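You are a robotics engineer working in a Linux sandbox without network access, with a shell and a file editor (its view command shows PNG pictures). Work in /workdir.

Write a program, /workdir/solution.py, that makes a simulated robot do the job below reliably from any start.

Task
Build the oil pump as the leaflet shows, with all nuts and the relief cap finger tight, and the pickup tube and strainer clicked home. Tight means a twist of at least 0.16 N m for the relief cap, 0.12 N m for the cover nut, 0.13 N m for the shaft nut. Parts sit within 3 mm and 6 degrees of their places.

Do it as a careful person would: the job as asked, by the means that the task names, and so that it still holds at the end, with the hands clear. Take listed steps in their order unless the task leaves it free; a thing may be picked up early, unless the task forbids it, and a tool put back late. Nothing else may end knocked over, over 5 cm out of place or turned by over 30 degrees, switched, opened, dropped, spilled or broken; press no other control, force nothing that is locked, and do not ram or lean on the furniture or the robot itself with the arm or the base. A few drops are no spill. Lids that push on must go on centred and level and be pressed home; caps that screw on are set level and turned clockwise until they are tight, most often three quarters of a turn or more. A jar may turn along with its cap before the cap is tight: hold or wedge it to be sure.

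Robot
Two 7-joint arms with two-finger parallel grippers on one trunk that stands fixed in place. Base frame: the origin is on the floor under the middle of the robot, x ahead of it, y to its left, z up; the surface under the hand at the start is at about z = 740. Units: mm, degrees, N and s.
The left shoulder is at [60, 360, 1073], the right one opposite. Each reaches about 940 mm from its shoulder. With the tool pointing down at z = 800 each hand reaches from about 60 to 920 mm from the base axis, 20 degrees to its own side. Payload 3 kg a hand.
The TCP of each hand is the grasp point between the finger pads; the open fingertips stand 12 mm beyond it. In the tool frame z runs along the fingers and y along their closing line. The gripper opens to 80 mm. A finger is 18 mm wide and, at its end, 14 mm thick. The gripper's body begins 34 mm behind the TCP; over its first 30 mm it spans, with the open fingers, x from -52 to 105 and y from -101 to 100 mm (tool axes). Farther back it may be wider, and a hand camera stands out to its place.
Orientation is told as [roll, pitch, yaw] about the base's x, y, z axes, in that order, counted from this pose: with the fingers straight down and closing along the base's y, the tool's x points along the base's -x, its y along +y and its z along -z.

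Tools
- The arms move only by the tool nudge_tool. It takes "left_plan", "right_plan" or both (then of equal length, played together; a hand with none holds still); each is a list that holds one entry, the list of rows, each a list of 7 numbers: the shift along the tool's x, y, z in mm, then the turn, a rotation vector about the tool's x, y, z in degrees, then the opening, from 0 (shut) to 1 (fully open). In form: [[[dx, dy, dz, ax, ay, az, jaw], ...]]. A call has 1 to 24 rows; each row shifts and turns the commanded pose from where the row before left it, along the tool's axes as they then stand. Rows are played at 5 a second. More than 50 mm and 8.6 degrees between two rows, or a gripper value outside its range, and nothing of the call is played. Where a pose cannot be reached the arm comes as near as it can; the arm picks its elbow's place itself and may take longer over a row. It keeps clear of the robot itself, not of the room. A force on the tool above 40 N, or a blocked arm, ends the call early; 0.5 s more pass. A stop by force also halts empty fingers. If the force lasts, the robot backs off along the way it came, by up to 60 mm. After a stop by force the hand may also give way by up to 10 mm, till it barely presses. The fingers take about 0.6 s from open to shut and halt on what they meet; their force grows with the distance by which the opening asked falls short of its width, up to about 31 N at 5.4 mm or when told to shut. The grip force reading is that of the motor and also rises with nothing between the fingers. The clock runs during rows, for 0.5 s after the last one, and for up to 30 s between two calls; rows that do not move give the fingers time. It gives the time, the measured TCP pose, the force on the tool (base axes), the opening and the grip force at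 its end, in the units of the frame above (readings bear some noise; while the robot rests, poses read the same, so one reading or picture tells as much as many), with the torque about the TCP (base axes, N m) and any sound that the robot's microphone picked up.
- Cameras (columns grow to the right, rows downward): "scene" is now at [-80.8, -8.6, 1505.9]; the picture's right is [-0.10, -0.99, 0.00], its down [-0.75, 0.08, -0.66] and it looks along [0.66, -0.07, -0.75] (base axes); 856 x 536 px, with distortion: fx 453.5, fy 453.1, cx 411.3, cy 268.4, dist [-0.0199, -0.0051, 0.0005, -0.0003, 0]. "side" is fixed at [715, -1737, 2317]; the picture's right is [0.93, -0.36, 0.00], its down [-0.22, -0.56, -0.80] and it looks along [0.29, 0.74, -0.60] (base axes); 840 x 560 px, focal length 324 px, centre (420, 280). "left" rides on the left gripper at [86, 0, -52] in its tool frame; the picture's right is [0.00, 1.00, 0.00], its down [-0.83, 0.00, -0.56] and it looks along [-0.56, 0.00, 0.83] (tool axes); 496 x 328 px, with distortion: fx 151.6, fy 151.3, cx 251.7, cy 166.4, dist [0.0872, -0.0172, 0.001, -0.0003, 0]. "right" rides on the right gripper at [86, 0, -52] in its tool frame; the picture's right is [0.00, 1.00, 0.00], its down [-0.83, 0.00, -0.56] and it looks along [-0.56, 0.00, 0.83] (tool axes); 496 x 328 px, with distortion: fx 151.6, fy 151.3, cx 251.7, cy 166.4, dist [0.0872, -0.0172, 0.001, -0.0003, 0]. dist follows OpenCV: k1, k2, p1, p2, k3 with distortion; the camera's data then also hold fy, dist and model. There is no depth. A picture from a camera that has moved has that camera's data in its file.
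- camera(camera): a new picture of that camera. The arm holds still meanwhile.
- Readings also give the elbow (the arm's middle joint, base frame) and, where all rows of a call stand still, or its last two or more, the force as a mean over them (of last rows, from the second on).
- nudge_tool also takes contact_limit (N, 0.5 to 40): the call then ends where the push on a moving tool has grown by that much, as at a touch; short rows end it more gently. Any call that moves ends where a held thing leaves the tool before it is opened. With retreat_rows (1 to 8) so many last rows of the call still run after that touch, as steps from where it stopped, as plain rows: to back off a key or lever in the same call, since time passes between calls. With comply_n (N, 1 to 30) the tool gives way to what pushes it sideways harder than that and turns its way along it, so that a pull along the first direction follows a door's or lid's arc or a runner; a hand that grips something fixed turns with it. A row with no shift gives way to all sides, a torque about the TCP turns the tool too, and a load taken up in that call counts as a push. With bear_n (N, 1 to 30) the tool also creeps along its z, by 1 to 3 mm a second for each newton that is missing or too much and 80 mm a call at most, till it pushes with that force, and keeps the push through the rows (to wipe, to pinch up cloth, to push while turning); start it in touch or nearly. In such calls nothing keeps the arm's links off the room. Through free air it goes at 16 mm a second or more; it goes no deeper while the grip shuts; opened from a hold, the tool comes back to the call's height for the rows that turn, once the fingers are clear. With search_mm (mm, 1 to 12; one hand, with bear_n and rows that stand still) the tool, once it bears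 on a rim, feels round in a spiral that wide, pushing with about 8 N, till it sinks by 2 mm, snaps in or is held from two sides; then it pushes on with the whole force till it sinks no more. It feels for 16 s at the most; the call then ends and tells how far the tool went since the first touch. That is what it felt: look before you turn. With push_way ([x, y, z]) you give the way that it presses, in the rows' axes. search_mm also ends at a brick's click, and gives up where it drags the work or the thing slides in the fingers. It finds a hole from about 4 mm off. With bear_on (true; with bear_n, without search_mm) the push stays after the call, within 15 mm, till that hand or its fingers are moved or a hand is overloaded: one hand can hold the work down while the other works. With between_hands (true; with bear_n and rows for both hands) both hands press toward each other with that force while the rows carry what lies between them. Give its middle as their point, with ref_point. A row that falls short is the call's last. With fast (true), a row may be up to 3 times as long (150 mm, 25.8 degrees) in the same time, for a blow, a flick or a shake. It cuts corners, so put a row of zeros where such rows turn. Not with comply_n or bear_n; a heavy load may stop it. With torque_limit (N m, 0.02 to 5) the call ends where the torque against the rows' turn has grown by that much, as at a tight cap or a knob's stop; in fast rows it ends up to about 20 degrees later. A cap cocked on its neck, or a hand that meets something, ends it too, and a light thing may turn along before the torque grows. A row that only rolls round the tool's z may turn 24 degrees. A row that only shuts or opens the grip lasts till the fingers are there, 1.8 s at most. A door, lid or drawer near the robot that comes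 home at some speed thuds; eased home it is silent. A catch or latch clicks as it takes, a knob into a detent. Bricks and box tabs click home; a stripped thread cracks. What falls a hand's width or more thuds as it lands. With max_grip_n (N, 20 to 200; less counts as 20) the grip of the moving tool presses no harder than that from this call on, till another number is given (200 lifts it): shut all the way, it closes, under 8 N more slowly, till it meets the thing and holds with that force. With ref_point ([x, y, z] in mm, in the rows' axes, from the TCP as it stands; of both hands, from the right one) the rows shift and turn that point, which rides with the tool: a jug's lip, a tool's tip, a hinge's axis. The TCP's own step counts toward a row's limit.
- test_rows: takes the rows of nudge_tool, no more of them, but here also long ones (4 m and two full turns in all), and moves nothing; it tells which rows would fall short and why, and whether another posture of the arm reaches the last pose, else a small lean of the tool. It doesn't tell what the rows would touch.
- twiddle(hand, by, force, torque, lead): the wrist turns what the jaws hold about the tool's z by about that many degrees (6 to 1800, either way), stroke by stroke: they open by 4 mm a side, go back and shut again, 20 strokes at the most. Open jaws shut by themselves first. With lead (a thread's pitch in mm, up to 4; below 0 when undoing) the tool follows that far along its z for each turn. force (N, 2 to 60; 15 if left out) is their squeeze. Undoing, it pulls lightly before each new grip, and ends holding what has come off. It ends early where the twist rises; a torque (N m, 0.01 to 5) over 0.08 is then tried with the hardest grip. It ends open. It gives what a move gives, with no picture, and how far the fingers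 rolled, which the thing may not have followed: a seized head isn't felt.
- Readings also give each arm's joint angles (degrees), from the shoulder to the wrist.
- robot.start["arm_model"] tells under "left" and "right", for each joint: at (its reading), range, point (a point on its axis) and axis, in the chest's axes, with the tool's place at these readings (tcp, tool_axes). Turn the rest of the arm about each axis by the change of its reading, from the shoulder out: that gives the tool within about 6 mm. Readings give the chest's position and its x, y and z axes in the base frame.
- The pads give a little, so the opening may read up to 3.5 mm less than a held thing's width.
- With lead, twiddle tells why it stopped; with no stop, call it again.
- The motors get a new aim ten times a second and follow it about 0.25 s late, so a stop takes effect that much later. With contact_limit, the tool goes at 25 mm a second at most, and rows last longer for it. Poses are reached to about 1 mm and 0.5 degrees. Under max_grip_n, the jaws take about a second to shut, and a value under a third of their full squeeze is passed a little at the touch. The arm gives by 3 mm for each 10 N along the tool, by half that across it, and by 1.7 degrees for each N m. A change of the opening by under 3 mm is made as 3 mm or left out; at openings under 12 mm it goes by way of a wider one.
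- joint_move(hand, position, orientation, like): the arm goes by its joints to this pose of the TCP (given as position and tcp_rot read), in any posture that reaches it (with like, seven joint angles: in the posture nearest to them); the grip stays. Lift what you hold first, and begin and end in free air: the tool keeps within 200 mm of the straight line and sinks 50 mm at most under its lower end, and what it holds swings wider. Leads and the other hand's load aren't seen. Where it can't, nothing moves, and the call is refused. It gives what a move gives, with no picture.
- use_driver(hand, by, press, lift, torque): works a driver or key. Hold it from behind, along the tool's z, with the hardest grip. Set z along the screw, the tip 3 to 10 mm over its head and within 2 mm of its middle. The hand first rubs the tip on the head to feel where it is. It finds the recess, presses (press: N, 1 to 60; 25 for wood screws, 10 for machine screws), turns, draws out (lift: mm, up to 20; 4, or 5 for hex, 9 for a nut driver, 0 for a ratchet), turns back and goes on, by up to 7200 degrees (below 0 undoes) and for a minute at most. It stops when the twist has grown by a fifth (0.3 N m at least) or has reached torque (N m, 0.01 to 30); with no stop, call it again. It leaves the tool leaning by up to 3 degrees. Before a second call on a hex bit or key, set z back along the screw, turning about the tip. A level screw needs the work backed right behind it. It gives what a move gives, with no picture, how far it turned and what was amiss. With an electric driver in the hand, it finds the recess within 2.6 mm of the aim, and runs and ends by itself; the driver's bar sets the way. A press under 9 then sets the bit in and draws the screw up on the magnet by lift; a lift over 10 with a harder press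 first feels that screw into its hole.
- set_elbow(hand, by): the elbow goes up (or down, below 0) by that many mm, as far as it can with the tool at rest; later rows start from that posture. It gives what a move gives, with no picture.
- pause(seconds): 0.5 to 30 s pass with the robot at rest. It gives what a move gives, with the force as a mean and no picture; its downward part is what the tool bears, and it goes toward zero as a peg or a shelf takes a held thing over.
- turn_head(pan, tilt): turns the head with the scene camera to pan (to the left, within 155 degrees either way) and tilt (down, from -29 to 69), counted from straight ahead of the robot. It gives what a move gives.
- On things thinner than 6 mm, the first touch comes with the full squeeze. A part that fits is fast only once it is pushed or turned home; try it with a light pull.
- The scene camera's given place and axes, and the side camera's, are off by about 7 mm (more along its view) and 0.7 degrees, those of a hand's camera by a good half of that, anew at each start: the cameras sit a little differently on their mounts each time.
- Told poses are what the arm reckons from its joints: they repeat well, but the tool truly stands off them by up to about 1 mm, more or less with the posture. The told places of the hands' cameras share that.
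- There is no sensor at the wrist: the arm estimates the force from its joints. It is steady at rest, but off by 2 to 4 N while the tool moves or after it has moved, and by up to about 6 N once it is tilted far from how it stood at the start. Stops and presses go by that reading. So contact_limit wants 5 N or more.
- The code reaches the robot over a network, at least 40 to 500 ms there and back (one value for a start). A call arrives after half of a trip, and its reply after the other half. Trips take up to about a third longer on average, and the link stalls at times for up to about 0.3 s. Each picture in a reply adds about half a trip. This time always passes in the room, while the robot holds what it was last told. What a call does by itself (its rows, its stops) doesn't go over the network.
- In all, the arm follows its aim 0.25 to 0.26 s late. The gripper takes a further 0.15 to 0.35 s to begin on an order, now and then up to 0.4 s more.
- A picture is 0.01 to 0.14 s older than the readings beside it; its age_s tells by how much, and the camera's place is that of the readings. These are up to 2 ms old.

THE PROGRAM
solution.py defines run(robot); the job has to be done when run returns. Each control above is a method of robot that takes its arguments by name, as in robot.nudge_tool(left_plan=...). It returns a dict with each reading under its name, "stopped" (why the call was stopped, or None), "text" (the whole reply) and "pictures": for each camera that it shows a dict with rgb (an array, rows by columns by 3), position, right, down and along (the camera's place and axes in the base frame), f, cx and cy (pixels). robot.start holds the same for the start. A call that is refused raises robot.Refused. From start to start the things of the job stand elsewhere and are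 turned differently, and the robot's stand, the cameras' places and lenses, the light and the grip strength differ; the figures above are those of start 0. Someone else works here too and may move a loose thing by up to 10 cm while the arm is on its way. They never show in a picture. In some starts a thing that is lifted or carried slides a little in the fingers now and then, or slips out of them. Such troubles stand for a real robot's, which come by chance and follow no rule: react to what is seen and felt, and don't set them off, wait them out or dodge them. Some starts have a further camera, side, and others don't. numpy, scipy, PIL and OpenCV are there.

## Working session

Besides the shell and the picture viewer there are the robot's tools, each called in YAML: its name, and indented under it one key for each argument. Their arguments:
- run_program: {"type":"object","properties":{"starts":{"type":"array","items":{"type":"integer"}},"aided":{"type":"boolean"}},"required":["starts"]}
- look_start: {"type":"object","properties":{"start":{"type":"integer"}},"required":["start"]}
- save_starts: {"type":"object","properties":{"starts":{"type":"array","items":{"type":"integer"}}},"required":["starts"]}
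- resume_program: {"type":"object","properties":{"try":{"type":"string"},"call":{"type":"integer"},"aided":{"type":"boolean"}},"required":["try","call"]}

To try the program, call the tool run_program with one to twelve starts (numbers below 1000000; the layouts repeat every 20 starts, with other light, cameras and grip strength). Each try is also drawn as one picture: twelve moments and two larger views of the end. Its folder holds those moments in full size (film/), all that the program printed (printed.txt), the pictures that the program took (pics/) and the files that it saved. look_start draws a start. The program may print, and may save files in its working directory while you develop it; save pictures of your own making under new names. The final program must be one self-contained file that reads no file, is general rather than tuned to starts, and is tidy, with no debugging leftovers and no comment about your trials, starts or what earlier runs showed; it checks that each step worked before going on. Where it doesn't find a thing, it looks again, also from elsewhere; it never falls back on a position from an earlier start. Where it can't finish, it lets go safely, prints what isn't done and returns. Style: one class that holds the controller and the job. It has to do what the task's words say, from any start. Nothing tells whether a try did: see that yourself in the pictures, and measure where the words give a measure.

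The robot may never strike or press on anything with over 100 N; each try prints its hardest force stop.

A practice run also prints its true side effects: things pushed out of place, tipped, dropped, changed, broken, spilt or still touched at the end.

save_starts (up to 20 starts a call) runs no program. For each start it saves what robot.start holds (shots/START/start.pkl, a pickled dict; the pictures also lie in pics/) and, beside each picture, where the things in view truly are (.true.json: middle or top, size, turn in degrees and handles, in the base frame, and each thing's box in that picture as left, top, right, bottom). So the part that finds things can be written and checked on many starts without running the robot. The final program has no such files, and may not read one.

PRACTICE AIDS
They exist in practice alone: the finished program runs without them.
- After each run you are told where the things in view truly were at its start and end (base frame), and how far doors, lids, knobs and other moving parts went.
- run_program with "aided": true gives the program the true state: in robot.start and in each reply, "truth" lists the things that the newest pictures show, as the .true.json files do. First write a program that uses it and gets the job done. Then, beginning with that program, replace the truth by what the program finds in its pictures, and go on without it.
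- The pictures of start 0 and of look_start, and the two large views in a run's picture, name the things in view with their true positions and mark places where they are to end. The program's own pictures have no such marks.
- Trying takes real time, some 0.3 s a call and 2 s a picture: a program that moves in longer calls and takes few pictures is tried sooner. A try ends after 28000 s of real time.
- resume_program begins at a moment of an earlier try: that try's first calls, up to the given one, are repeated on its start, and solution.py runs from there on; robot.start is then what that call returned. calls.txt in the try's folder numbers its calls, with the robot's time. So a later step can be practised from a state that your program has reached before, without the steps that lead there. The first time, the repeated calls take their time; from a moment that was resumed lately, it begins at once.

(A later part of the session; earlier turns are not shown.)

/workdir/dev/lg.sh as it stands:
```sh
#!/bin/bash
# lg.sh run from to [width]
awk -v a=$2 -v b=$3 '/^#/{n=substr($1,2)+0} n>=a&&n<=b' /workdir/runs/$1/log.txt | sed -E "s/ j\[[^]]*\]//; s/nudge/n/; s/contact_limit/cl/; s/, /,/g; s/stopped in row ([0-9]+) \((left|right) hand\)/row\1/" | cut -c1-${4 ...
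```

```bash
cd /workdir; sed -n 1514,1580p runs/024_start60/log.txt | sed -E "s/ j\[[^]]*\]//; s/nudge/n/; s/contact_limit/cl/; s/, /,/g; s/stopped in row ([0-9]+) \((left|right) hand\)/row\1/" | cut -c1-150
```

```text
> FIT cover nut 13
#1346 t2156.1 n15 r [680.9,-359.8,777.4] [-0.1,0.3,135.3] F[-0.9,-1.0,3.1] M-0.2 w38.4   
#1347 camera right nadir_cover-nut
> inspect cover nut 0.87 [0.0,0.0,0.0] true-est [0.0,2.0,-0.5] yaw -167.0/-19 tilt 0
> plan right direct 5.4 [730,-411,756,101,0,0] [677,-63,807,142,0,0] 60
#1348 t2159.4 n9 r [729.7,-410.7,779.6] [0.2,-0.2,100.7] F[-2.2,-1.2,4.1] M-0.12 w38.4   
#1349 camera right hover_cover-nut
#1350 t2160.6 n1 r [729.5,-410.7,779.9] [-0.3,0.0,100.7] F[-1.1,-0.4,3.6] M-0.01 w38.4   
#1351 t2161.5 n1 r [730.3,-411.8,779.2] [0.1,-0.2,100.7] F[-0.6,-0.9,2.7] M-0.19 w38.4   
#1352 t2162.4 n1 r [730.2,-411.5,779.3] [0.2,-0.2,100.7] F[-1.0,-1.1,2.3] M-0.26 w38.4   
#1353 t2163.3 n1 r [729.3,-410.4,779.2] [-0.2,0.4,101.2] F[-1.1,-0.7,2.3] M-0.24 w38.4   
#1354 t2164.2 n1 r [730.6,-410.4,780.1] [0.1,0.0,100.9] F[-2.6,-1.2,1.3] M-0.27 w38.4   
#1355 t2165.9 n5 r [729.8,-411.4,756.6] [0.1,0.0,100.9] F[-1.0,-0.7,1.9] M-0.15 w38.4 {'cl': 8}  
#1356 t2166.8 n1 r [729.6,-411.4,756.5] [0.1,0.0,100.9] F[-0.8,-0.9,1.8] M-0.15 w38.4   
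#1357 t2167.7 n1 r [730.9,-410.5,756.4] [0.1,0.0,100.9] F[-1.8,-0.7,1.2] M-0.22 w38.4   
#1358 t2168.6 n1 r [729.7,-411.6,756.7] [-0.3,0.1,100.5] F[-0.7,-0.8,0.8] M-0.18 w38.4   
#1359 t2169.5 n1 r [730.0,-410.7,756.5] [-0.3,0.1,100.5] F[-0.8,-0.8,0.8] M-0.15 w38.4   
#1360 t2170.8 n1 r [729.9,-410.7,756.4] [-0.3,0.1,101.0] F[-0.9,-0.4,1.3] M-0.19 w15.4   
#1361 t2175.0 n16 r [592.1,4.7,859.7] [-0.2,-0.3,141.5] F[-1.9,-1.2,2.0] M-0.2 w15.4   
#1362 camera right body
> body [622.1,-21.9,-2.6] [-0.4,1.7,0.6]
> held cover nut [-1.3,0.5,-0.3] tilt 0
#1363 t2177.4 n6 r [677.0,-63.9,831.8] [0.2,0.0,142.6] F[-0.8,-1.4,1.1] M-0.19 w15.4   
#1364 t2178.7 n3 r [677.2,-62.4,823.1] [0.2,0.0,142.6] F[-1.2,-1.9,2.2] M0.03 w15.4 {'cl': 7}  
#1365 t2179.7 n1 r [677.1,-63.7,823.3] [0.2,0.0,142.6] F[-1.6,-1.7,1.8] M0.04 w15.4   
#1366 t2180.5 n1 r [677.2,-63.2,823.3] [-0.3,0.1,142.2] F[-1.4,-0.6,2.3] M-0.2 w15.4   
#1367 t2182.6 n6 r [677.8,-62.4,815.6] [-0.3,0.1,142.3] F[-0.4,0.1,3.8] M-0.09 w15.4 {'cl': 7} row6: touch ["stopped in row 6 (right hand): the force 
#1368 t2184.5 n5 r [677.2,-62.7,815.2] [-0.4,-0.3,82.5] F[-2.7,-0.7,7.3] M-0.07 w15.4 {'bear_n': 8,'torque_limit': 0.4}  
#1369 t2186.0 n1 r [677.2,-62.7,815.2] [-0.4,-0.3,82.5] F[-1.4,-1.5,2.5] M-0.06 w26.4   
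#1370 t2189.5 n8 r [676.9,-63.1,813.4] [-0.3,-0.1,82.1] F[-1.5,0.7,3.9] M-0.22 w15.4 {'torque_limit': 0.4}  
#1371 t2192.6 n8 r [676.8,-63.6,812.8] [-0.3,-0.3,82.4] F[-0.1,2.8,1.5] M-0.16 w15.4 {'torque_limit': 0.4}  
#1372 t2195.5 n8 r [676.9,-63.5,813.7] [-0.3,-0.2,82.3] F[-2.9,0.0,3.2] M-0.25 w15.4 {'torque_limit': 0.4}  
#1373 t2199.0 n8 r [676.9,-63.2,813.7] [-0.2,-0.3,82.7] F[-2.1,-1.3,2.5] M-0.11 w15.4 {'torque_limit': 0.4}  
#1374 t2202.3 n8 r [676.9,-63.5,814.0] [-0.2,0.0,82.4] F[-1.6,-1.3,1.7] M-0.24 w15.4 {'torque_limit': 0.4}  
#1375 t2205.8 n8 r [676.8,-63.7,813.8] [-0.4,-0.1,82.5] F[-2.2,-0.5,2.6] M-0.31 w15.4 {'torque_limit': 0.4}  
#1376 t2209.7 n8 r [676.6,-63.2,813.1] [-0.2,-0.2,82.1] F[-4.5,-2.2,1.7] M-0.12 w15.4 {'torque_limit': 0.4}  
#1377 t2213.2 n8 r [676.8,-63.6,813.2] [0.0,0.0,82.7] F[-6.4,-4.5,2.7] M-0.19 w15.4 {'torque_limit': 0.4}  
#1378 t2216.9 n8 r [676.8,-63.6,813.1] [-0.1,-0.1,82.6] F[-6.2,-4.3,1.6] M-0.22 w15.4 {'torque_limit': 0.4}  
#1379 t2220.9 n8 r [676.8,-63.8,812.0] [-0.1,0.0,82.4] F[-7.1,-4.8,3.5] M-0.19 w15.4 {'torque_limit': 0.4}  
#1380 t2224.8 n8 r [676.8,-64.1,812.2] [0.1,-0.1,82.5] F[-8.3,-5.1,4.2] M-0.15 w15.4 {'torque_limit': 0.4}  
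#1381 t2228.7 n8 r [676.8,-64.0,811.7] [0.0,-0.1,82.4] F[-7.0,-6.9,2.2] M-0.13 w15.4 {'torque_limit': 0.4}  
#1382 t2232.6 n8 r [677.1,-62.9,812.9] [-0.1,0.1,82.4] F[-8.1,-5.9,4.1] M-0.16 w15.1 {'torque_limit': 0.4}  
#1383 t2236.4 n8 r [677.0,-62.8,811.4] [0.0,0.0,82.5] F[-6.5,-6.9,3.3] M-0.29 w15.4 {'torque_limit': 0.4}  
#1384 t2240.3 n8 r [677.0,-62.9,811.1] [0.0,0.0,82.4] F[-6.9,-6.4,3.0] M-0.11 w15.4 {'torque_limit': 0.4}  
#1385 t2244.0 n8 r [676.9,-63.2,811.3] [-0.1,-0.1,82.4] F[-7.4,-6.7,4.4] M-0.23 w15.4 {'torque_limit': 0.4}  
#1386 t2247.7 n8 r [676.9,-63.5,811.6] [-0.1,0.0,82.2] F[-7.4,-6.2,4.9] M-0.32 w15.1 {'torque_limit': 0.4}  
#1387 t2252.6 n8 r [676.8,-63.5,810.2] [0.0,-0.1,82.9] F[-9.3,-4.9,2.4] M-0.34 w15.4 {'torque_limit': 0.4}  
#1388 t2257.3 n8 r [676.9,-63.4,810.4] [0.0,0.1,82.4] F[-9.5,-6.7,5.3] M-0.12 w15.4 {'torque_limit': 0.4}  
#1389 t2261.1 n8 r [677.0,-63.4,810.9] [0.0,0.1,82.3] F[-11.7,-8.9,4.6] M-0.07 w15.1 {'torque_limit': 0.4}  
#1390 t2265.0 n8 r [677.0,-63.3,809.8] [0.1,0.0,82.3] F[-10.5,-8.2,5.3] M-0.17 w15.4 {'torque_limit': 0.4}  
#1391 t2269.0 n8 r [677.1,-63.3,808.6] [0.2,0.1,82.6] F[-9.4,-7.3,3.5] M-0.21 w15.4 {'torque_limit': 0.4}  
#1392 t2272.9 n8 r [677.1,-62.8,810.0] [0.1,0.0,82.6] F[-10.6,-6.3,3.3] M-0.29 w15.1 {'torque_limit': 0.4}  
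#1393 t2277.2 n8 r [677.1,-63.2,808.5] [0.0,0.0,82.2] F[-8.7,-5.5,2.6] M-0.25 w15.4 {'torque_limit': 0.4}  
#1394 t2281.1 n8 r [676.9,-63.2,809.6] [0.1,0.0,82.6] F[-6.9,-5.7,3.4] M-0.27 w15.1 {'torque_limit': 0.4}  
#1395 t2285.1 n8 r [677.0,-63.0,808.3] [0.1,-0.1,82.3] F[-7.6,-4.8,2.3] M-0.14 w15.4 {'torque_limit': 0.4}  
#1396 t2289.1 n8 r [676.8,-63.1,809.0] [0.1,-0.1,82.6] F[-8.3,-6.1,4.6] M-0.15 w15.1 {'torque_limit': 0.4}  
#1397 t2292.8 n8 r [677.3,-63.5,807.8] [0.1,-0.1,82.5] F[-8.6,-5.8,3.6] M-0.03 w15.4 {'torque_limit': 0.4}  
#1398 t2296.7 n8 r [677.4,-63.0,807.5] [0.2,0.1,82.1] F[-9.2,-6.6,3.0] M-0.05 w15.4 {'torque_limit': 0.4}  
#1399 t2298.4 n1 r [677.4,-63.0,807.5] [0.1,0.1,82.2] F[-1.4,-1.1,1.7] M0.02 w26.4   
> tighten
#1400 t2301.1 n9 r [678.9,-60.9,808.8] [-0.4,0.2,142.4] F[0.4,-0.5,2.0] M-0.23 w26.4   
#1401 t2302.0 n1 r [676.7,-62.9,806.3] [-0.1,-0.3,142.4] F[-1.2,0.0,2.1] M-0.15 w26.4   
#1402 t2302.9 n1 r [676.8,-63.9,807.9] [0.0,0.4,142.4] F[-1.0,-1.1,1.4] M-0.12 w26.4   
#1403 t2303.8 n1 r [676.9,-62.8,807.9] [0.3,-0.1,142.4] F[-1.9,-1.0,0.6] M-0.13 w26.4   
#1404 t2304.7 n1 r [676.6,-63.1,806.7] [-0.2,-0.3,142.4] F[-2.0,-0.9,1.2] M-0.01 w26.4   
#1405 t2305.6 n1 r [677.5,-63.0,807.4] [0.0,0.4,142.4] F[-1.8,-1.0,2.1] M-0.12 w26.4   
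#1406 t2306.7 n1 r [677.5,-63.0,807.5] [0.0,0.4,142.4] F[-2.1,-1.2,2.0] M-0.14 w15.4   
```

```bash
cd /workdir; sed -n 1581,1690p runs/024_start60/log.txt | sed -E "s/ j\[[^]]*\]//; s/nudge/n/; s/contact_limit/cl/; s/, /,/g; s/stopped in row ([0-9]+) \((left|right) hand\)/row\1/" | cut -c1-110 | grep -v "n1 .*w26" ; cat dev/t.py | head -40
```

```text
#1407 t2307.8 n2 r [677.4,-63.1,807.4] [-0.2,0.1,127.5] F[-1.5,-0.3,1.5] M-0.26 w15.4   
#1408 t2308.9 n2 r [677.4,-63.1,807.3] [-0.2,0.1,112.5] F[-2.0,-1.8,1.9] M-0.24 w15.4   
#1409 t2310.0 n2 r [677.3,-63.2,807.3] [-0.2,0.1,97.4] F[-2.7,-0.8,1.7] M-0.18 w15.4   
#1410 t2311.1 n2 r [677.2,-63.2,807.2] [-0.2,0.1,82.5] F[-1.1,-2.3,3.4] M-0.15 w15.4   
#1412 t2315.1 n9 r [677.5,-63.4,807.7] [0.1,0.1,142.4] F[-1.5,-1.3,1.4] M-0.16 w26.4   
#1416 t2319.1 n1 r [677.4,-63.2,807.8] [0.0,0.1,142.4] F[-2.4,-1.5,1.7] M-0.08 w15.4   
#1417 t2320.2 n2 r [677.4,-63.2,807.8] [0.0,0.1,127.7] F[-2.3,-1.5,1.9] M-0.27 w15.4   
#1418 t2321.3 n2 r [677.3,-63.3,807.7] [0.0,0.1,112.4] F[-0.9,-1.8,0.9] M-0.22 w15.4   
#1419 t2322.4 n2 r [677.2,-63.3,807.6] [0.0,0.1,97.2] F[-1.6,-0.5,1.8] M-0.13 w15.4   
#1420 t2323.5 n2 r [677.1,-63.3,807.6] [0.0,0.1,82.6] F[-1.9,-0.5,1.7] M-0.42 w15.4   
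#1422 t2327.3 n9 r [676.8,-63.2,807.4] [0.0,0.1,142.4] F[-1.6,-1.0,1.2] M-0.2 w26.4   
#1424 t2329.5 n1 r [677.4,-63.2,807.4] [0.2,-0.3,142.3] F[-2.1,-2.2,3.5] M-0.22 w15.4   
#1425 t2330.6 n2 r [677.4,-63.3,807.4] [0.2,-0.3,127.5] F[-0.8,-0.6,1.0] M-0.21 w15.4   
#1426 t2331.7 n2 r [677.3,-63.3,807.3] [0.2,-0.3,112.6] F[-2.9,-0.1,0.4] M-0.23 w15.4   
#1427 t2332.8 n2 r [677.1,-63.3,807.4] [0.2,-0.3,97.2] F[-1.5,-1.7,0.2] M-0.25 w15.4   
#1428 t2333.9 n2 r [677.0,-63.3,807.4] [0.2,-0.3,82.5] F[-1.1,-0.9,2.5] M-0.22 w15.4   
#1430 t2337.5 n9 r [678.1,-62.5,807.1] [0.3,0.0,142.7] F[-2.0,-0.9,1.0] M-0.18 w26.4   
#1436 t2343.5 n1 r [677.0,-62.9,807.7] [0.0,-0.1,142.2] F[0.9,0.5,1.1] M-0.28 w15.2   
#1437 t2344.6 n2 r [677.0,-62.8,807.6] [-0.1,-0.1,127.7] F[-1.1,1.9,2.2] M-0.19 w15.1   
#1438 t2345.7 n2 r [676.9,-62.5,807.6] [-0.1,0.0,112.7] F[-0.7,1.1,1.3] M-0.13 w15.1   
#1439 t2346.8 n2 r [677.0,-62.5,807.5] [-0.1,-0.1,97.4] F[0.0,2.1,1.3] M-0.2 w15.1   
#1440 t2347.9 n2 r [677.1,-62.5,807.4] [-0.1,-0.1,82.6] F[0.4,1.9,0.8] M-0.15 w15.1   
#1442 t2351.7 n9 r [677.2,-63.2,807.7] [0.3,-0.2,142.4] F[-1.7,-0.8,0.5] M-0.22 w26.2   
#1445 t2354.8 n1 r [677.1,-63.0,807.6] [0.0,0.2,142.3] F[-2.1,-1.0,1.9] M-0.3 w15.2   
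#1446 t2355.9 n2 r [677.1,-63.1,807.5] [0.0,0.2,127.5] F[-0.7,-1.9,1.4] M-0.24 w15.1   
#1447 t2357.0 n2 r [677.1,-63.1,807.4] [0.0,0.2,112.6] F[-2.9,-1.6,1.6] M-0.25 w15.1   
#1448 t2358.1 n2 r [677.0,-63.1,807.4] [0.0,0.2,97.6] F[-0.8,-1.0,1.6] M-0.19 w15.1   
#1449 t2359.3 pause0 l [339.6,559.1,1000.8] [0.2,0.0,0.1] F[0.4,-1.3,0.2] M-0.05 w26.4 {'seconds': 0.5}  
#1449 t2359.3 pause0 r [677.0,-63.1,807.4] [0.0,0.1,97.7] F[0.0,-1.1,1.7] M-0.17 w15.1 {'seconds': 0.5}  
#1451 t2361.5 n1 r [677.0,-63.2,807.4] [0.0,0.1,97.7] F[-0.8,-1.9,2.2] M-0.13 w15.2   
#1452 t2362.6 n2 r [676.9,-63.2,807.3] [0.1,0.1,82.6] F[-2.5,-1.5,2.9] M-0.14 w15.1   
#1454 t2366.5 n9 r [677.3,-63.5,807.9] [-0.1,0.2,142.3] F[-1.0,-1.0,1.2] M-0.26 w26.2   
#1460 t2372.3 n1 r [676.7,-62.7,807.9] [-0.1,0.2,142.3] F[0.8,0.0,1.0] M-0.03 w15.1   
#1461 t2373.4 n2 r [676.7,-62.7,807.8] [-0.1,0.2,127.2] F[-2.2,-1.3,0.9] M-0.27 w15.1   
#1462 t2374.5 n2 r [676.8,-62.7,807.7] [-0.1,0.2,112.3] F[-1.8,-2.0,1.3] M-0.19 w15.1   
#1463 t2375.6 n2 r [676.8,-62.7,807.7] [-0.2,-0.2,97.2] F[-0.1,-1.1,0.7] M-0.21 w15.1   
#1464 t2376.7 n2 r [676.9,-62.7,807.6] [-0.2,-0.1,82.3] F[-1.9,-2.1,1.6] M-0.29 w15.1   
#1466 t2380.6 n9 r [677.2,-63.3,807.0] [-0.1,0.0,142.7] F[-0.3,-1.0,0.5] M-0.31 w26.2   
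#1468 t2382.8 n1 r [677.1,-63.2,807.1] [0.0,0.0,142.1] F[-0.7,-0.8,0.9] M-0.22 w15.2   
#1469 t2383.9 n2 r [677.1,-63.3,807.2] [0.0,0.0,127.5] F[-2.5,-1.6,1.9] M0.06 w15.2   
#1470 t2385.1 pause0 l [339.6,559.1,1000.8] [0.2,0.0,0.1] F[0.7,-1.0,1.1] M-0.12 w26.4 {'seconds': 0.5}  
#1470 t2385.1 pause0 r [677.1,-63.3,807.2] [0.0,0.0,127.3] F[-0.9,-0.2,0.9] M-0.16 w15.2 {'seconds': 0.5}  
#1472 t2387.5 n1 r [677.1,-63.3,807.2] [0.0,0.0,127.4] F[-2.7,-1.9,2.1] M-0.09 w15.2   
#1473 t2388.6 n2 r [677.0,-63.3,807.2] [0.0,-0.1,112.9] F[1.0,-0.8,0.5] M0.12 w16.4   
#1474 t2389.8 pause0 l [339.6,559.1,1000.8] [0.2,0.0,0.1] F[0.8,-0.9,1.0] M-0.13 w26.4 {'seconds': 0.5}  
#1474 t2389.8 pause0 r [677.0,-63.3,807.2] [0.1,-0.1,112.7] F[-1.4,-1.0,1.7] M0.21 w16.4 {'seconds': 0.5}  
> tight
> DONE cover nut
> FIT drive gear 14
#1476 t2394.0 n7 r [715.6,-148.0,800.9] [0.1,0.1,80.1] F[-2.5,-0.9,1.4] M-0.24 w50.4   
#1477 camera right nadir_drive-gear
> inspect drive gear 0.49 [0.1,-0.1,0.0] true-est [0.6,1.2,0.0] yaw -137.0/45 tilt 0
> plan right direct 1.4 [704,-210,764,125,0,0] [605,-21,836,177,0,0] 200
#1478 t2397.6 n8 r [704.2,-210.3,789.0] [0.2,0.3,124.8] F[-2.6,-1.7,2.5] M-0.12 w50.4   
#1479 camera right hover_drive-gear
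#1480 t2398.9 n1 r [704.1,-210.4,789.1] [-0.2,-0.1,125.3] F[-2.3,-0.7,0.2] M-0.27 w50.4   
#1481 t2399.8 n1 r [705.1,-209.8,788.9] [-0.1,-0.1,124.7] F[-2.9,-1.2,1.4] M-0.14 w50.4   
#1482 t2400.7 n1 r [704.7,-209.9,789.2] [-0.2,-0.1,125.3] F[-1.1,-2.2,0.3] M-0.22 w50.4   
#1483 t2401.6 n1 r [704.2,-210.6,789.0] [0.2,0.2,124.8] F[-1.9,-2.0,1.7] M-0.16 w50.4   
#1484 t2402.5 n1 r [704.2,-210.6,788.9] [0.1,0.1,124.8] F[-1.5,-2.1,2.0] M-0.2 w50.4   
#1485 t2404.2 n5 r [705.1,-209.4,763.9] [-0.1,-0.3,125.4] F[-2.5,-1.6,0.9] M-0.19 w50.4 {'cl': 8}  
#1486 t2405.1 n1 r [704.0,-210.5,764.0] [0.2,0.1,124.9] F[-0.8,-0.7,2.1] M-0.26 w50.4   
#1487 t2406.0 n1 r [704.0,-210.1,763.9] [0.2,0.1,124.9] F[-0.7,-0.6,2.0] M-0.27 w50.4   
#1488 t2406.9 n1 r [704.9,-210.5,764.0] [-0.2,-0.3,124.9] F[-1.0,0.1,1.9] M-0.14 w50.4   
#1489 t2407.8 n1 r [704.9,-210.6,764.0] [-0.1,-0.3,124.9] F[-1.0,0.2,1.9] M-0.17 w50.4   
#1490 t2408.7 n1 r [704.5,-210.0,763.9] [0.2,0.1,124.9] F[-2.2,-1.8,2.4] M-0.05 w50.4   
#1491 t2410.6 n1 r [704.3,-209.8,763.8] [0.0,0.3,125.2] F[-1.1,0.0,0.5] M-0.19 w29.3   
#1492 t2413.6 n10 r [581.6,-19.8,888.2] [-0.2,0.1,177.3] F[-0.5,-0.2,-1.4] M-0.32 w29.3   
#1493 t2415.1 set_e0 r [581.2,-19.4,888.3] [-0.2,0.0,177.2] F[-1.6,-0.5,-2.0] M-0.13 w29.3 {'by': 100}  ['righ
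#1494 camera right body
> body [623.7,-22.4,-2.5] [-2.0,1.6,-0.5]
> held drive gear [-0.4,-0.3,0.4] tilt 0
#1495 t2416.3 n1 r [605.9,-22.0,880.8] [0.3,0.0,177.6] F[-1.5,-0.4,-0.4] M-0.27 w29.3   
#1496 t2417.4 n2 r [606.6,-21.6,873.3] [-0.2,0.0,177.6] F[-1.2,-0.1,-2.5] M-0.12 w29.3 {'cl': 7}  
#1497 t2418.3 n1 r [605.7,-21.6,872.5] [-0.2,0.0,177.6] F[-1.5,-0.7,-1.8] M-0.08 w29.3   
#1498 t2419.2 n1 r [606.0,-21.9,872.6] [0.3,0.0,177.1] F[-1.7,-1.3,-1.9] M-0.1 w29.3   
#1499 t2422.5 n20 r [606.1,-21.4,854.2] [0.3,-0.1,177.1] F[-1.2,-1.7,-0.3] M-0.12 w29.3 {'cl': 7} row13: touch
#1500 t2424.8 n8 r [606.0,-21.7,853.9] [0.1,-0.1,137.4] F[-3.5,-1.2,4.7] M-0.16 w29.3 {'bear_n': 6}  
#1501 t2427.3 n9 r [605.8,-21.4,853.9] [0.1,-0.1,96.9] F[-2.2,0.3,3.4] M-0.24 w29.3 {'bear_n': 6}  
#1502 t2429.6 n8 r [605.4,-21.4,852.7] [0.1,-0.1,57.2] F[-4.3,-2.1,0.8] M-0.24 w29.3 {'bear_n': 6}  
#1503 t2432.1 n9 r [606.1,-21.2,848.8] [0.2,0.0,17.2] F[-5.0,-0.2,1.2] M-0.14 w29.3 {'bear_n': 6}  
#1504 t2434.4 n8 r [605.9,-21.1,836.0] [0.1,0.0,17.2] F[-3.0,-0.1,-0.6] M0.0 w29.3 {'cl': 7} row8: touch ["sto
#1505 t2435.5 n1 r [607.1,-21.1,836.2] [0.1,-0.1,17.2] F[-1.0,-1.2,1.7] M-0.15 w40.3   
#1506 t2436.7 n2 r [606.0,-21.7,854.4] [0.1,-0.1,17.2] F[-2.6,-0.1,1.3] M-0.13 w40.3   
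import glob,pickle,sys,time
_s=''.join(open(f).read() for f in sorted(glob.glob('/workdir/src/[1-8]*.py'))); open('/tmp/all.py','w').write(_s); exec(compile(_s,'/tmp/all.py','exec'))
np.set_printoptions(precision=2,suppress=True,linewidth=200)
def ld(n,name): return pickle.load(open(glob.glob(f'/workdir/runs/02[01]_start{n}/{name}.pkl')[0],'rb'))
def V(d): return add_colour_maps(make_view(d,d['tcp'][1] if d.get('tcp') else None))
def tbody(T):
    t=[t for t in T if t['name']=='oil pump body'][0]; return np.r_[np.array(t['centre'][:2])-23.4*heading(t['yaw'])[:2],t['yaw']]
def mont(ims,cols,out='/workdir/v/a.png'):
    ims=[np.clip(i*255 if i.ndim==2 else i,0,255).astype(np.uint8) for i in ims]; ims=[i[...,None].repeat(3,2) if i.ndim==2 else i for i in ims]
    while len(ims)%cols: ims.append(ims[0]*0)
    cv2.imwrite(out,np.vstack([np.hstack(ims[j:j+cols]) for j in range(0,len(ims),cols)])[...,::-1])
def gam(rgb,g=.7): return 255*(np.clip(rgb,0,255)/255)**g
CAL=pickle.load(open('/workdir/dev/cal.pkl','rb'))
def survey(n,ks=range(9)):
    vs=[]
    for h in 'lr':
        for k in ks:
            d=ld(n,f's{h}{k}'); v=V(d); v.tcp=d['tcp'][0]; remount(v,CAL[n,h][0]); hide_gripper(v,80); vs.append(v)
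    return vs
def truths(n):
    T={}
    for nm in ['sc0']+[f's{h}{k}' for h in 'lr' for k in range(9)]:
        for t in ld(n,nm)['truth']: T[t['name'],round(t['centre'][0]/8),round(t['centre'][1]/8)]=t
    o=[]
    for t in T.values():
        if not any(u['name']==t['name'] and apart(u['centre'],t['centre'])<5 for u in o): o.append(t)
    return o
def top(im): return im[::-1,::-1]
NM={'long-shaft gear':'long gear','short-shaft gear':'short gear','relief plunger':'plunger','relief spring':'spring','flanged bush':'bush','pump cover':'cover'}
def show(v,p,half=30,k=4,pieces=None,mp=None,dots=None):
    u=project(v,middle_of(p) if hasattr(p,'kind') else p); M=np.array([[k,0,half*k-k*u[0]],[0,k,half*k-k*u[1]]]); sz=(int(2*half*k),)*2
    im=gam(cv2.warpAffine(v.rgb if mp is None else mp[...,None].repeat(3,2)*255,M,sz,flags=cv2.INTER_CUBIC)).astype(np.uint8).copy()
    if hasattr(p,'kind'):
        for pc in pieces_of(p,pieces):
            q=project(v,pc)*k+M[:,2]; cv2.polylines(im,[cv2.convexHull((q*16).astype(np.int32))],True,(255,0,0),1,cv2.LINE_AA,4)
    if dots is not None:
        for q in project(v,dots)*k+M[:,2]:
            if np.abs(q).max()<5000: cv2.circle(im,(int(q[0]*16),int(q[1]*16)),16,(255,255,0),-1,cv2.LINE_AA,4)
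    return top(im)
import os
```

```bash
cd /workdir; dev/lg.sh 024_start60 205 275 130 | grep -v " n1 .*w36"; grep -E "^#(2[34][0-9]) " runs/024_start60/log.txt | grep search_mm | sed 's/.*push_way//' | cut -c1-400
```

```text
#205 t375.4 n1 l [679.5,82.5,808.8] [0.2,0.4,-10.1] F[-1.0,1.1,1.1] M-0.22 w13.7   
#206 t377.8 n7 l [658.7,-6.6,888.3] [-0.6,-0.1,18.4] F[0.7,-0.6,-2.4] M-0.12 w13.7   
#207 camera left body
> body [620.7,-19.5,-2.7] [-0.0,0.8,-0.3]
> held long gear [-0.3,-0.3,-0.5] tilt 1
#208 t379.8 n4 l [603.8,-18.9,860.7] [0.3,0.2,3.3] F[0.2,-0.2,-3.3] M-0.02 w13.7   
#209 t381.3 n4 l [602.7,-18.7,845.9] [0.2,-0.2,3.4] F[-0.6,-0.3,-2.3] M-0.01 w13.7 {'cl': 7}  
#210 t382.2 n1 l [603.8,-19.0,845.0] [-0.3,-0.1,2.9] F[-0.6,-0.7,-2.7] M-0.02 w13.7   
#211 t383.1 n1 l [603.9,-18.9,845.1] [-0.3,-0.1,2.9] F[-0.6,-0.7,-2.7] M-0.02 w13.7   
#212 t384.2 n1 l [603.4,-18.7,845.3] [0.1,0.2,3.3] F[-0.7,-0.2,-2.4] M-0.04 w13.7   
#213 t386.2 n17 l [603.7,-18.1,837.3] [0.1,0.3,3.2] F[-0.3,-0.3,-2.0] M-0.05 w13.7 {'cl': 7} row7: touch ["stopped in row 7 (left 
#214 t387.3 n1 l [603.0,-19.1,840.6] [0.1,0.2,3.2] F[-0.7,-1.8,-2.8] M-0.08 w13.7   
#215 t388.4 n2 l [603.8,-18.4,840.8] [0.1,-0.3,-4.7] F[0.4,-1.3,-2.2] M-0.16 w13.7   
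#216 t389.3 n1 l [602.7,-18.2,839.6] [0.1,-0.3,-5.2] F[0.9,0.1,-1.9] M-0.16 w13.7   
#217 t390.2 n1 l [603.6,-19.0,840.2] [0.1,0.2,-4.6] F[0.3,0.8,-2.2] M-0.22 w13.7   
#218 t391.1 n1 l [603.6,-19.1,840.5] [-0.4,-0.2,-5.0] F[-0.3,0.3,-2.1] M-0.27 w13.7   
#219 t392.1 n1 l [603.0,-18.6,840.3] [-0.2,-0.1,-5.0] F[0.0,-0.5,-2.3] M-0.2 w13.7   
#220 t393.7 n15 l [603.1,-18.4,838.8] [-0.2,-0.1,-5.0] F[-1.2,-1.1,-2.3] M-0.21 w13.7 {'cl': 7} row4: touch ["stopped in row 4 (le
#221 t394.8 n2 l [603.1,-18.6,841.5] [0.2,0.0,2.9] F[0.7,-0.3,-3.0] M-0.18 w13.7   
#222 t396.3 n4 l [603.4,-18.7,842.2] [-0.3,0.2,-24.5] F[0.8,-0.8,-3.5] M-0.15 w13.7   
#223 t398.0 n16 l [603.4,-18.6,838.1] [-0.2,0.3,-24.4] F[-0.3,-1.0,-2.4] M-0.18 w13.7 {'cl': 7} row5: touch ["stopped in row 5 (le
#224 t399.5 n4 l [603.9,-18.8,841.1] [0.1,-0.1,2.6] F[0.1,0.3,-1.9] M-0.31 w13.7   
#225 t400.6 n2 l [603.2,-18.3,841.3] [0.2,-0.1,-12.1] F[1.1,-1.4,-2.8] M-0.07 w13.7   
#226 t401.5 n1 l [603.2,-19.2,840.7] [0.2,-0.1,-12.8] F[0.9,0.1,-2.1] M-0.06 w13.7   
#227 t402.4 n1 l [603.1,-18.6,840.6] [-0.3,-0.1,-13.2] F[0.7,0.5,-2.2] M-0.02 w13.7   
#228 t404.1 n15 l [603.6,-19.0,838.7] [-0.3,-0.1,-13.2] F[-0.4,1.1,-2.6] M0.02 w13.7 {'cl': 7} row5: touch ["stopped in row 5 (lef
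#229 t405.4 n3 l [603.2,-18.3,841.4] [0.1,0.0,3.1] F[1.1,0.0,-2.1] M-0.13 w13.7   
#230 t406.7 n3 l [603.3,-18.2,841.9] [0.2,0.0,-18.7] F[-0.4,-1.1,-3.0] M-0.15 w13.7   
#231 t407.7 n1 l [602.9,-19.2,841.3] [-0.2,-0.1,-19.1] F[0.2,0.5,-2.3] M-0.14 w13.7   
#232 t408.6 n1 l [603.2,-18.3,841.7] [0.1,0.0,-18.7] F[-0.3,-0.7,-3.3] M-0.24 w13.7   
#233 t409.5 n1 l [603.7,-19.0,841.8] [0.1,0.0,-18.7] F[-0.9,-0.5,-2.2] M-0.19 w13.7   
#234 t410.4 n1 l [603.9,-18.9,841.9] [0.1,0.0,-18.7] F[-0.5,-0.6,-2.3] M-0.19 w13.7   
#235 t412.2 n16 l [603.9,-18.5,837.9] [0.1,0.1,-18.7] F[0.3,-0.9,-2.1] M-0.03 w13.7 {'cl': 7} row6: touch ["stopped in row 6 (left
#236 t413.5 n3 l [603.2,-19.2,840.7] [-0.1,0.0,2.8] F[0.4,-1.0,-2.8] M0.03 w13.7   
#237 t414.4 n1 l [603.2,-18.1,840.8] [-0.1,0.0,3.2] F[1.4,-0.4,-2.5] M0.1 w13.7   
#238 t415.3 n1 l [603.3,-19.1,840.7] [-0.1,0.1,3.2] F[0.4,-0.4,-2.2] M0.14 w13.7   
#239 t416.1 n1 l [603.3,-19.1,840.6] [-0.1,0.1,3.2] F[0.3,-0.4,-2.2] M0.12 w13.7   
#240 t417.1 n1 l [603.5,-17.8,840.9] [-0.1,0.1,3.2] F[0.0,-0.4,-2.9] M0.11 w13.7   
#241 t417.9 n1 l [603.4,-18.9,841.2] [0.4,0.0,3.2] F[0.0,0.2,-2.0] M0.16 w13.7   
#242 t419.7 n15 l [603.4,-19.0,838.7] [0.4,0.0,3.2] F[-0.5,-0.6,-2.9] M0.15 w13.7 {'cl': 7} row5: touch ["stopped in row 5 (left h
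#243 t427.9 n3 l [600.7,-18.3,820.1] [0.4,0.2,4.2] F[0.8,-0.9,-2.9] M-0.1 w13.7 {'bear_n': 10,'search_mm': 3.5,'push_way': [0.0,-0
#244 t429.4 n4 l [600.6,-18.3,849.9] [0.4,0.2,4.2] F[-0.9,-0.1,-2.2] M-0.14 w13.7   
#245 t433.0 n14 l [510.4,160.1,823.1] [0.1,0.0,-69.9] F[0.3,0.9,-2.6] M0.06 w13.7   
#246 t435.5 n9 l [510.7,160.3,808.9] [0.0,0.1,-69.8] F[-0.7,-1.2,3.0] M0.03 w13.7 {'cl': 7}  
#247 t437.2 n1 l [510.4,160.4,809.0] [0.0,0.1,-69.8] F[0.2,-1.4,0.0] M0.04 w23.8   
> FIT long gear 3
#248 t441.6 n11 l [578.0,160.2,869.9] [-0.3,0.0,-0.3] F[-0.5,-0.1,0.3] M-0.09 w35.8   
#249 camera left nadir_long-gear
> inspect long gear 0.74 [1.5,-4.0,0.0] true-est [-0.5,2.0,0.0] yaw -30.0/-30 tilt 0
> plan left direct 3.4 [511,156,809,0,0,0] [603,-19,814,1,0,0] 36
#250 t443.9 n2 l [510.7,155.2,869.1] [0.2,-0.1,-0.1] F[0.3,-0.5,0.0] M-0.25 w35.8   
#251 camera left hover_long-gear
#252 t445.5 n2 l [579.8,156.4,872.4] [0.2,0.1,0.3] F[-0.2,0.0,0.5] M-0.07 w35.8   
#253 camera left nadir_long-gear
> inspect long gear 0.73 [-0.5,0.2,0.0] true-est [0.0,1.8,0.0] yaw -30.0/-30 tilt 0
> plan left direct 3.4 [511,156,809,0,0,0] [603,-19,814,1,0,0] 36
#254 t447.7 n2 l [510.6,157.0,868.9] [-0.4,-0.3,-0.1] F[0.2,-0.7,1.1] M-0.11 w35.8   
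#255 camera left hover_long-gear
#256 t448.9 n1 l [510.7,155.7,869.0] [0.2,0.4,-0.2] F[0.3,-1.7,2.6] M-0.03 w35.8   
#257 t449.8 n1 l [511.8,155.7,869.0] [0.1,-0.1,0.4] F[0.3,-0.8,1.8] M-0.01 w35.8   
#258 t450.7 n1 l [510.7,155.6,869.0] [0.1,-0.1,-0.2] F[0.3,-0.5,0.8] M-0.03 w35.8   
#259 t451.6 n1 l [510.9,157.0,869.0] [0.1,-0.1,-0.2] F[0.3,-0.4,0.5] M-0.02 w35.8   
#260 t452.7 n1 l [510.9,156.0,868.5] [-0.2,0.2,0.2] F[0.7,-0.5,1.3] M-0.02 w35.8   
#261 t455.8 n12 l [511.3,156.2,808.9] [-0.2,0.2,0.2] F[-0.9,0.4,0.4] M-0.35 w35.8 {'cl': 8}  
#262 t456.7 n1 l [511.0,155.9,808.9] [0.3,-0.3,-0.4] F[-0.7,-1.3,0.9] M-0.28 w35.8   
#263 t458.0 n1 l [511.1,156.2,809.0] [0.3,-0.3,-0.3] F[-0.8,-0.8,1.2] M-0.27 w13.6   
#264 t461.5 n9 l [658.5,-7.1,887.8] [0.0,0.0,16.0] F[-0.6,0.0,-2.2] M-0.17 w13.6   
#265 camera left body
> body [620.8,-19.8,-2.7] [-0.2,1.0,-0.3]
> held long gear [-0.6,-0.0,-0.1] tilt 0
#266 t464.1 n4 l [604.0,-20.4,861.2] [-0.2,0.1,1.2] F[0.1,-0.9,-2.9] M-0.16 w13.6   
#267 t465.8 n5 l [604.0,-19.1,845.5] [0.3,0.0,1.2] F[-0.2,-1.3,-2.4] M-0.09 w13.6 {'cl': 7}  
#268 t466.7 n1 l [603.1,-19.4,845.8] [-0.2,0.1,1.2] F[-1.0,-2.2,-2.4] M-0.14 w13.6   
#269 t467.6 n1 l [603.1,-18.1,844.8] [-0.2,0.1,1.2] F[-0.1,-1.9,-2.3] M-0.11 w13.6   
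#270 t468.5 n1 l [603.3,-19.2,845.0] [0.3,0.0,1.2] F[-0.6,-1.3,-2.7] M-0.13 w13.6   
#271 t472.9 n17 l [603.3,-18.4,814.1] [0.3,0.1,1.2] F[-1.0,-0.4,-3.1] M0.04 w13.6 {'cl': 7} row17: touch ["stopped in row 17 (left
#272 t474.2 n1 l [603.4,-19.5,814.3] [0.3,0.1,1.2] F[-0.8,-0.1,0.0] M0.08 w23.6   
#273 t476.3 n3 l [603.8,-18.3,866.0] [-0.3,-0.2,1.2] F[-0.4,0.4,0.9] M0.01 w23.6   
#274 t477.8 n1 l [603.8,-18.3,866.0] [-0.3,-0.2,1.2] F[-0.4,0.4,0.9] M0.0 w0.0   
#275 t480.1 n7 l [603.7,-18.6,857.3] [-0.3,-0.2,1.2] F[0.0,0.1,0.5] M-0.08 w0.0 {'cl': 7} row7: touch ["stopped in row 7 (left han
> proud 0.0
> DONE long gear
> FIT plunger 4
': [0.0, -0.0069812602979615525, 0.9999756307053947]} stopped in row 3 (left hand): it sank and bears again, or is held from two sides ['the left tool went since the first touch: [-3.3, 1.1, -18.4]', 'stopped in row 3 (left hand): it sank and bears again, or is held from two sides; the commanded pose is now the measured one']
```

```bash
cd /workdir; for r in 024_start64 024_start67; do echo == $r; cat runs/$r/printed.txt | head -70 | cut -c1-150; awk '/^> FIT long gear/{f=1} /^> DONE long gear/{f=0} f' runs/$r/log.txt | grep -E "touch|body|inspect|search" | cut -c1-100; done; cat runs/024_start63/printed.txt | tail -20
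```

```text
== 024_start64
survey t119 n19 grip []
short gear: it slipped out of the fingers
  #124 recover right
  #124 search short gear
short gear: it slipped out of the fingers
  #150 recover right
  #150 search short gear
long gear: it slipped out of the fingers
  #203 recover right
  #203 search long gear
bush: it slipped out of the fingers
  #431 recover right
  #456 search bush
  #753 feel for hole cover nut
  #977 feel for hole cover nut
  #1101 SLID cover nut tool [0.2, -0.6, 2.1] tilt 0
  #1105 feel for hole cover nut
  #1107 feel for hole cover nut
  #1109 feel for hole cover nut
  #1111 feel for hole cover nut
  #1113 feel for hole cover nut
  #1115 feel for hole cover nut
cover nut: it did not go in
  #1116 recover right
  #1117 set down cover nut 0.0
  #1313 feel for hole shaft nut
strainer: the pump's body was not found
  #1418 recover right
  #1418 set down strainer 0.0
strainer: the pump's body was not found
  #1439 recover right
  #1439 set down strainer 0.0
strainer: the pump's body was not found
  #1457 recover right
  #1457 set down strainer 0.0
strainer: the pump's body was not found
  #1479 recover right
  #1479 set down strainer 0.0
strainer: the pump's body was not found
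  #1502 recover right
  #1502 set down strainer 0.0
strainer: the pump's body was not found
  #1523 recover right
  #1523 set down strainer 0.0
Not fitted: strainer
end t2506 cpu109 calls1528
> inspect long gear 0.73 [0.8, 1.2, 0.0] true-est [0.4, -0.1, 0.0] yaw 3.0/4 tilt 0
#206 camera left search
#208 camera left search
#210 camera left search
#212 camera left search
> inspect long gear 0.73 [0.1, 1.0, 0.0] true-est [0.8, -1.3, 0.0] yaw 5.0/6 tilt 0
#230 camera right body
> body [618.7, -142.7, 69.2] [-0.1, -0.1, -0.2]
#234 t398.1 nudge17 r [612.6, -159.5, 813.7] [0.0, 0.3, 83.1] F[0.3, 2.1, -1.4] M0.11 w13.7 j[5, 31,
#238 t404.2 nudge8 r [612.9, -159.1, 857.8] [0.4, -0.2, 83.1] F[-0.3, 1.2, 1.1] M0.11 w0.0 j[3, 25, 
== 024_start67
  #72 search tube
survey t163 n19 grip [('tube', 77.1, 0.29)]
cover nut: it did not get tight
  #1232 recover right
  #1249 feel for hole cover nut
  #1251 feel for hole cover nut
  #1253 feel for hole cover nut
  #1255 feel for hole cover nut
  #1257 feel for hole cover nut
  #1259 feel for hole cover nut
cover nut: it did not go in
  #1260 recover right
  #1261 set down cover nut 0.0
  #1289 feel for hole cover nut
  #1291 feel for hole cover nut
  #1293 feel for hole cover nut
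  #1295 feel for hole cover nut
  #1297 feel for hole cover nut
  #1299 feel for hole cover nut
cover nut: it did not go in
  #1300 recover left
  #1301 set down cover nut 0.0
  #1330 feel for hole cover nut
  #1332 feel for hole cover nut
  #1407 search cover nut
cover nut: there is no way to take it
  #1466 recover right
  #1466 search cover nut
cover nut: there is no way to take it
  #1475 recover left
  #1475 search cover nut
cover nut: there is no way to take it
  #1485 recover right
  #1485 search cover nut
cover nut: there is no way to take it
  #1494 recover left
  #1494 search cover nut
cover nut: there is no way to take it
  #1503 recover right
  #1503 search cover nut
cover nut: there is no way to take it
  #1512 recover left
Not fitted: cover nut, drive gear, shaft nut, tube, strainer
end t2437 cpu124 calls1513
> inspect long gear 0.77 [0.0, 0.0, 0.0] true-est [0.5, 0.6, 0.0] yaw -157.0/24 tilt 0
#164 camera left body
> body [491.8, -87.3, 270.0] [0.2, 0.7, -360.0]
#170 t288.7 nudge17 l [492.1, -69.5, 837.5] [-0.1, 0.0, -76.4] F[0.9, -0.4, -2.2] M0.02 w13.8 j[23, 
#173 t291.8 nudge15 l [491.4, -69.9, 838.7] [-0.1, 0.1, -83.9] F[0.3, -0.2, -4.1] M-0.01 w13.8 j[21,
#180 t299.2 nudge16 l [492.3, -69.8, 839.0] [-0.3, 0.1, -104.6] F[0.5, -1.6, -3.2] M0.07 w13.8 j[18,
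#183 t303.3 nudge16 l [492.4, -69.3, 838.8] [-0.1, 0.1, -91.8] F[0.5, -0.3, -3.2] M-0.02 w13.8 j[20,
#187 t308.1 nudge16 l [491.5, -69.7, 838.8] [0.2, 0.1, -98.3] F[-0.8, -1.0, -3.7] M0.0 w13.8 j[19, 3
#198 t323.9 nudge7 l [491.7, -70.5, 857.4] [0.3, -0.2, -76.3] F[1.3, -1.1, -1.2] M-0.01 w0.0 j[22, 2
  File "solution.py", line 1503, in attempt
    step()
    ~~~~^^
  File "solution.py", line 1561, in g
    r=f(*a,**k)
  File "solution.py", line 1151, in survey
    self.calibrate_cameras(views[1::3])
    ~~~~~~~~~~~~~~~~~~~~~~^^^^^^^^^^^^^
  File "solution.py", line 1140, in calibrate_cameras
    self.mount[hand], found, share = calibrate(close, start)
                                     ~~~~~~~~~^^^^^^^^^^^^^^
  File "solution.py", line 300, in calibrate
    fits = [fit_outlines(views, images, outlines, [*np.add(body, (0, 0, half)), 0, 0, 0, 0, 0, 0],
            ~~~~~~~~~~~~^^^^^^^^^^^^^^^^^^^^^^^^^^^^^^^^^^^^^^^^^^^^^^^^^^^^^^^^^^^^^^^^^^^^^^^^^^
                         [10, 10, 3, 4, 4, 4, 0.5, 0.5, 0.5], (12, 9, 6, 4, 3, 2, 2), 0.08) for half in (0, 180)]
                         ^^^^^^^^^^^^^^^^^^^^^^^^^^^^^^^^^^^^^^^^^^^^^^^^^^^^^^^^^^^^^^^^^^
  File "solution.py", line 228, in fit_outlines
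    fall = np.concatenate([edge[2] for edge in edges])
ValueError: need at least one array to concatenate
end t136 cpu15 calls77
```

```bash
cd /workdir; awk '/^> FIT cover nut 13/{f++} f==1' runs/024_start67/log.txt | sed -E "s/ j\[[^]]*\]//; s/nudge/n/; s/contact_limit/cl/; s/, /,/g; s/stopped in row ([0-9]+) \((left|right) hand\)/row\1/" | cut -c1-125 | head -50; grep -n "FIT cover nut" runs/024_start67/log.txt
```

```text
> FIT cover nut 13
#1408 t2229.6 n21 l [358.6,152.1,927.9] [-0.2,-0.2,0.0] F[1.3,0.4,0.0] M0.01 w26.5   
#1409 camera left search
#1410 t2232.3 n4 l [355.0,-8.7,927.8] [0.1,0.4,-0.2] F[1.4,-1.0,1.3] M0.01 w26.5   
#1411 camera left search
#1412 t2235.0 n4 l [505.0,-10.4,929.3] [0.1,-0.1,-0.2] F[1.5,-0.1,0.4] M-0.09 w26.5   
#1413 camera left search
#1414 t2237.1 n4 l [504.1,150.4,928.0] [0.0,-0.2,0.3] F[2.2,-0.8,0.8] M-0.05 w26.5   
#1415 camera left search
#1416 t2241.0 n8 l [418.0,419.9,927.8] [-0.1,0.2,0.0] F[2.0,-0.8,0.1] M-0.03 w26.5   
#1417 camera left search
#1418 t2243.8 n4 l [565.9,420.2,927.8] [0.2,-0.1,0.1] F[1.6,-0.9,1.4] M-0.06 w26.5   
#1419 camera left search
#1420 t2245.7 n4 l [715.3,419.3,927.9] [0.0,0.1,-0.4] F[0.6,1.5,0.9] M0.05 w26.5   
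#1421 camera left search
#1422 t2249.3 n12 l [780.2,334.5,928.8] [0.1,0.0,-89.9] F[1.2,0.3,0.0] M-0.1 w26.5   
#1423 camera left search
#1424 t2251.6 n5 l [779.6,123.8,927.3] [0.0,0.0,-89.8] F[1.5,-1.1,0.8] M0.04 w26.5   
#1425 camera left search
#1426 t2255.2 n12 l [716.8,210.1,928.7] [-0.1,-0.3,-0.1] F[2.3,0.2,0.3] M-0.02 w26.5   
#1427 camera left search
#1428 t2257.4 n4 l [564.9,210.2,928.9] [-0.1,0.2,-0.1] F[1.6,-1.2,0.9] M0.1 w26.5   
#1429 camera left search
#1430 t2259.3 n4 l [416.9,210.6,927.7] [-0.1,0.1,0.0] F[2.7,-1.0,0.0] M0.09 w26.5   
#1431 camera left search
#1432 t2261.5 n5 l [415.4,-0.7,927.6] [0.3,-0.1,0.1] F[1.2,0.9,1.3] M0.04 w26.5   
#1433 camera left search
#1434 t2263.6 n4 l [567.1,-0.0,927.5] [0.1,0.0,0.1] F[1.6,-0.2,0.5] M-0.03 w26.5   
#1435 camera left search
#1436 t2265.6 n4 l [715.4,-0.5,929.1] [-0.3,0.2,0.0] F[1.0,-1.2,0.3] M-0.12 w26.5   
#1437 camera left search
#1438 t2270.5 n19 l [718.9,-61.3,927.2] [-0.2,0.3,-135.2] F[0.9,-0.4,1.1] M0.08 w26.5   
#1439 camera left search
#1440 t2275.3 n19 l [339.0,560.5,996.0] [-0.2,-0.2,0.2] F[1.8,-0.8,0.5] M-0.03 w26.5   
#1441 t2279.8 n18 r [719.4,-139.6,929.9] [0.0,-0.2,135.2] F[0.9,-1.4,-0.6] M0.03 w26.2   
#1442 camera right search
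#1443 t2285.0 n19 r [715.9,-199.2,926.6] [0.1,-0.3,-0.2] F[-1.4,-1.6,-1.2] M0.0 w26.2   
#1444 camera right search
#1445 t2287.1 n4 r [565.7,-200.5,928.8] [-0.1,0.0,-0.1] F[-0.3,-1.4,-1.2] M0.04 w26.2   
#1446 camera right search
#1447 t2289.1 n4 r [416.6,-199.7,927.8] [-0.1,-0.1,-0.1] F[1.0,-2.5,-1.5] M0.24 w26.2   
#1448 camera right search
#1449 t2291.5 n6 r [416.0,-409.7,928.2] [0.2,0.1,0.2] F[-0.1,-0.3,-1.8] M-0.02 w26.2   
#1450 camera right search
#1451 t2293.4 n4 r [566.5,-409.6,927.8] [0.1,0.4,0.1] F[0.0,-1.2,-1.1] M-0.02 w26.2   
#1452 camera right search
#1453 t2295.4 n4 r [716.5,-410.6,928.3] [0.0,0.0,0.0] F[-2.0,-1.8,-2.6] M0.09 w26.2   
#1454 camera right search
#1455 t2301.0 n21 r [705.2,-366.7,927.7] [0.1,0.3,149.7] F[0.3,-0.2,-2.7] M0.04 w26.2   
#1456 camera right search
509:> FIT cover nut 10
761:> FIT cover nut 11
961:> FIT cover nut 12
1376:> FIT cover nut 12
1412:> FIT cover nut 12
1457:> FIT cover nut 12
1578:> FIT cover nut 13
1638:> FIT cover nut 13
1648:> FIT cover nut 13
1659:> FIT cover nut 13
1669:> FIT cover nut 13
1679:> FIT cover nut 13
```

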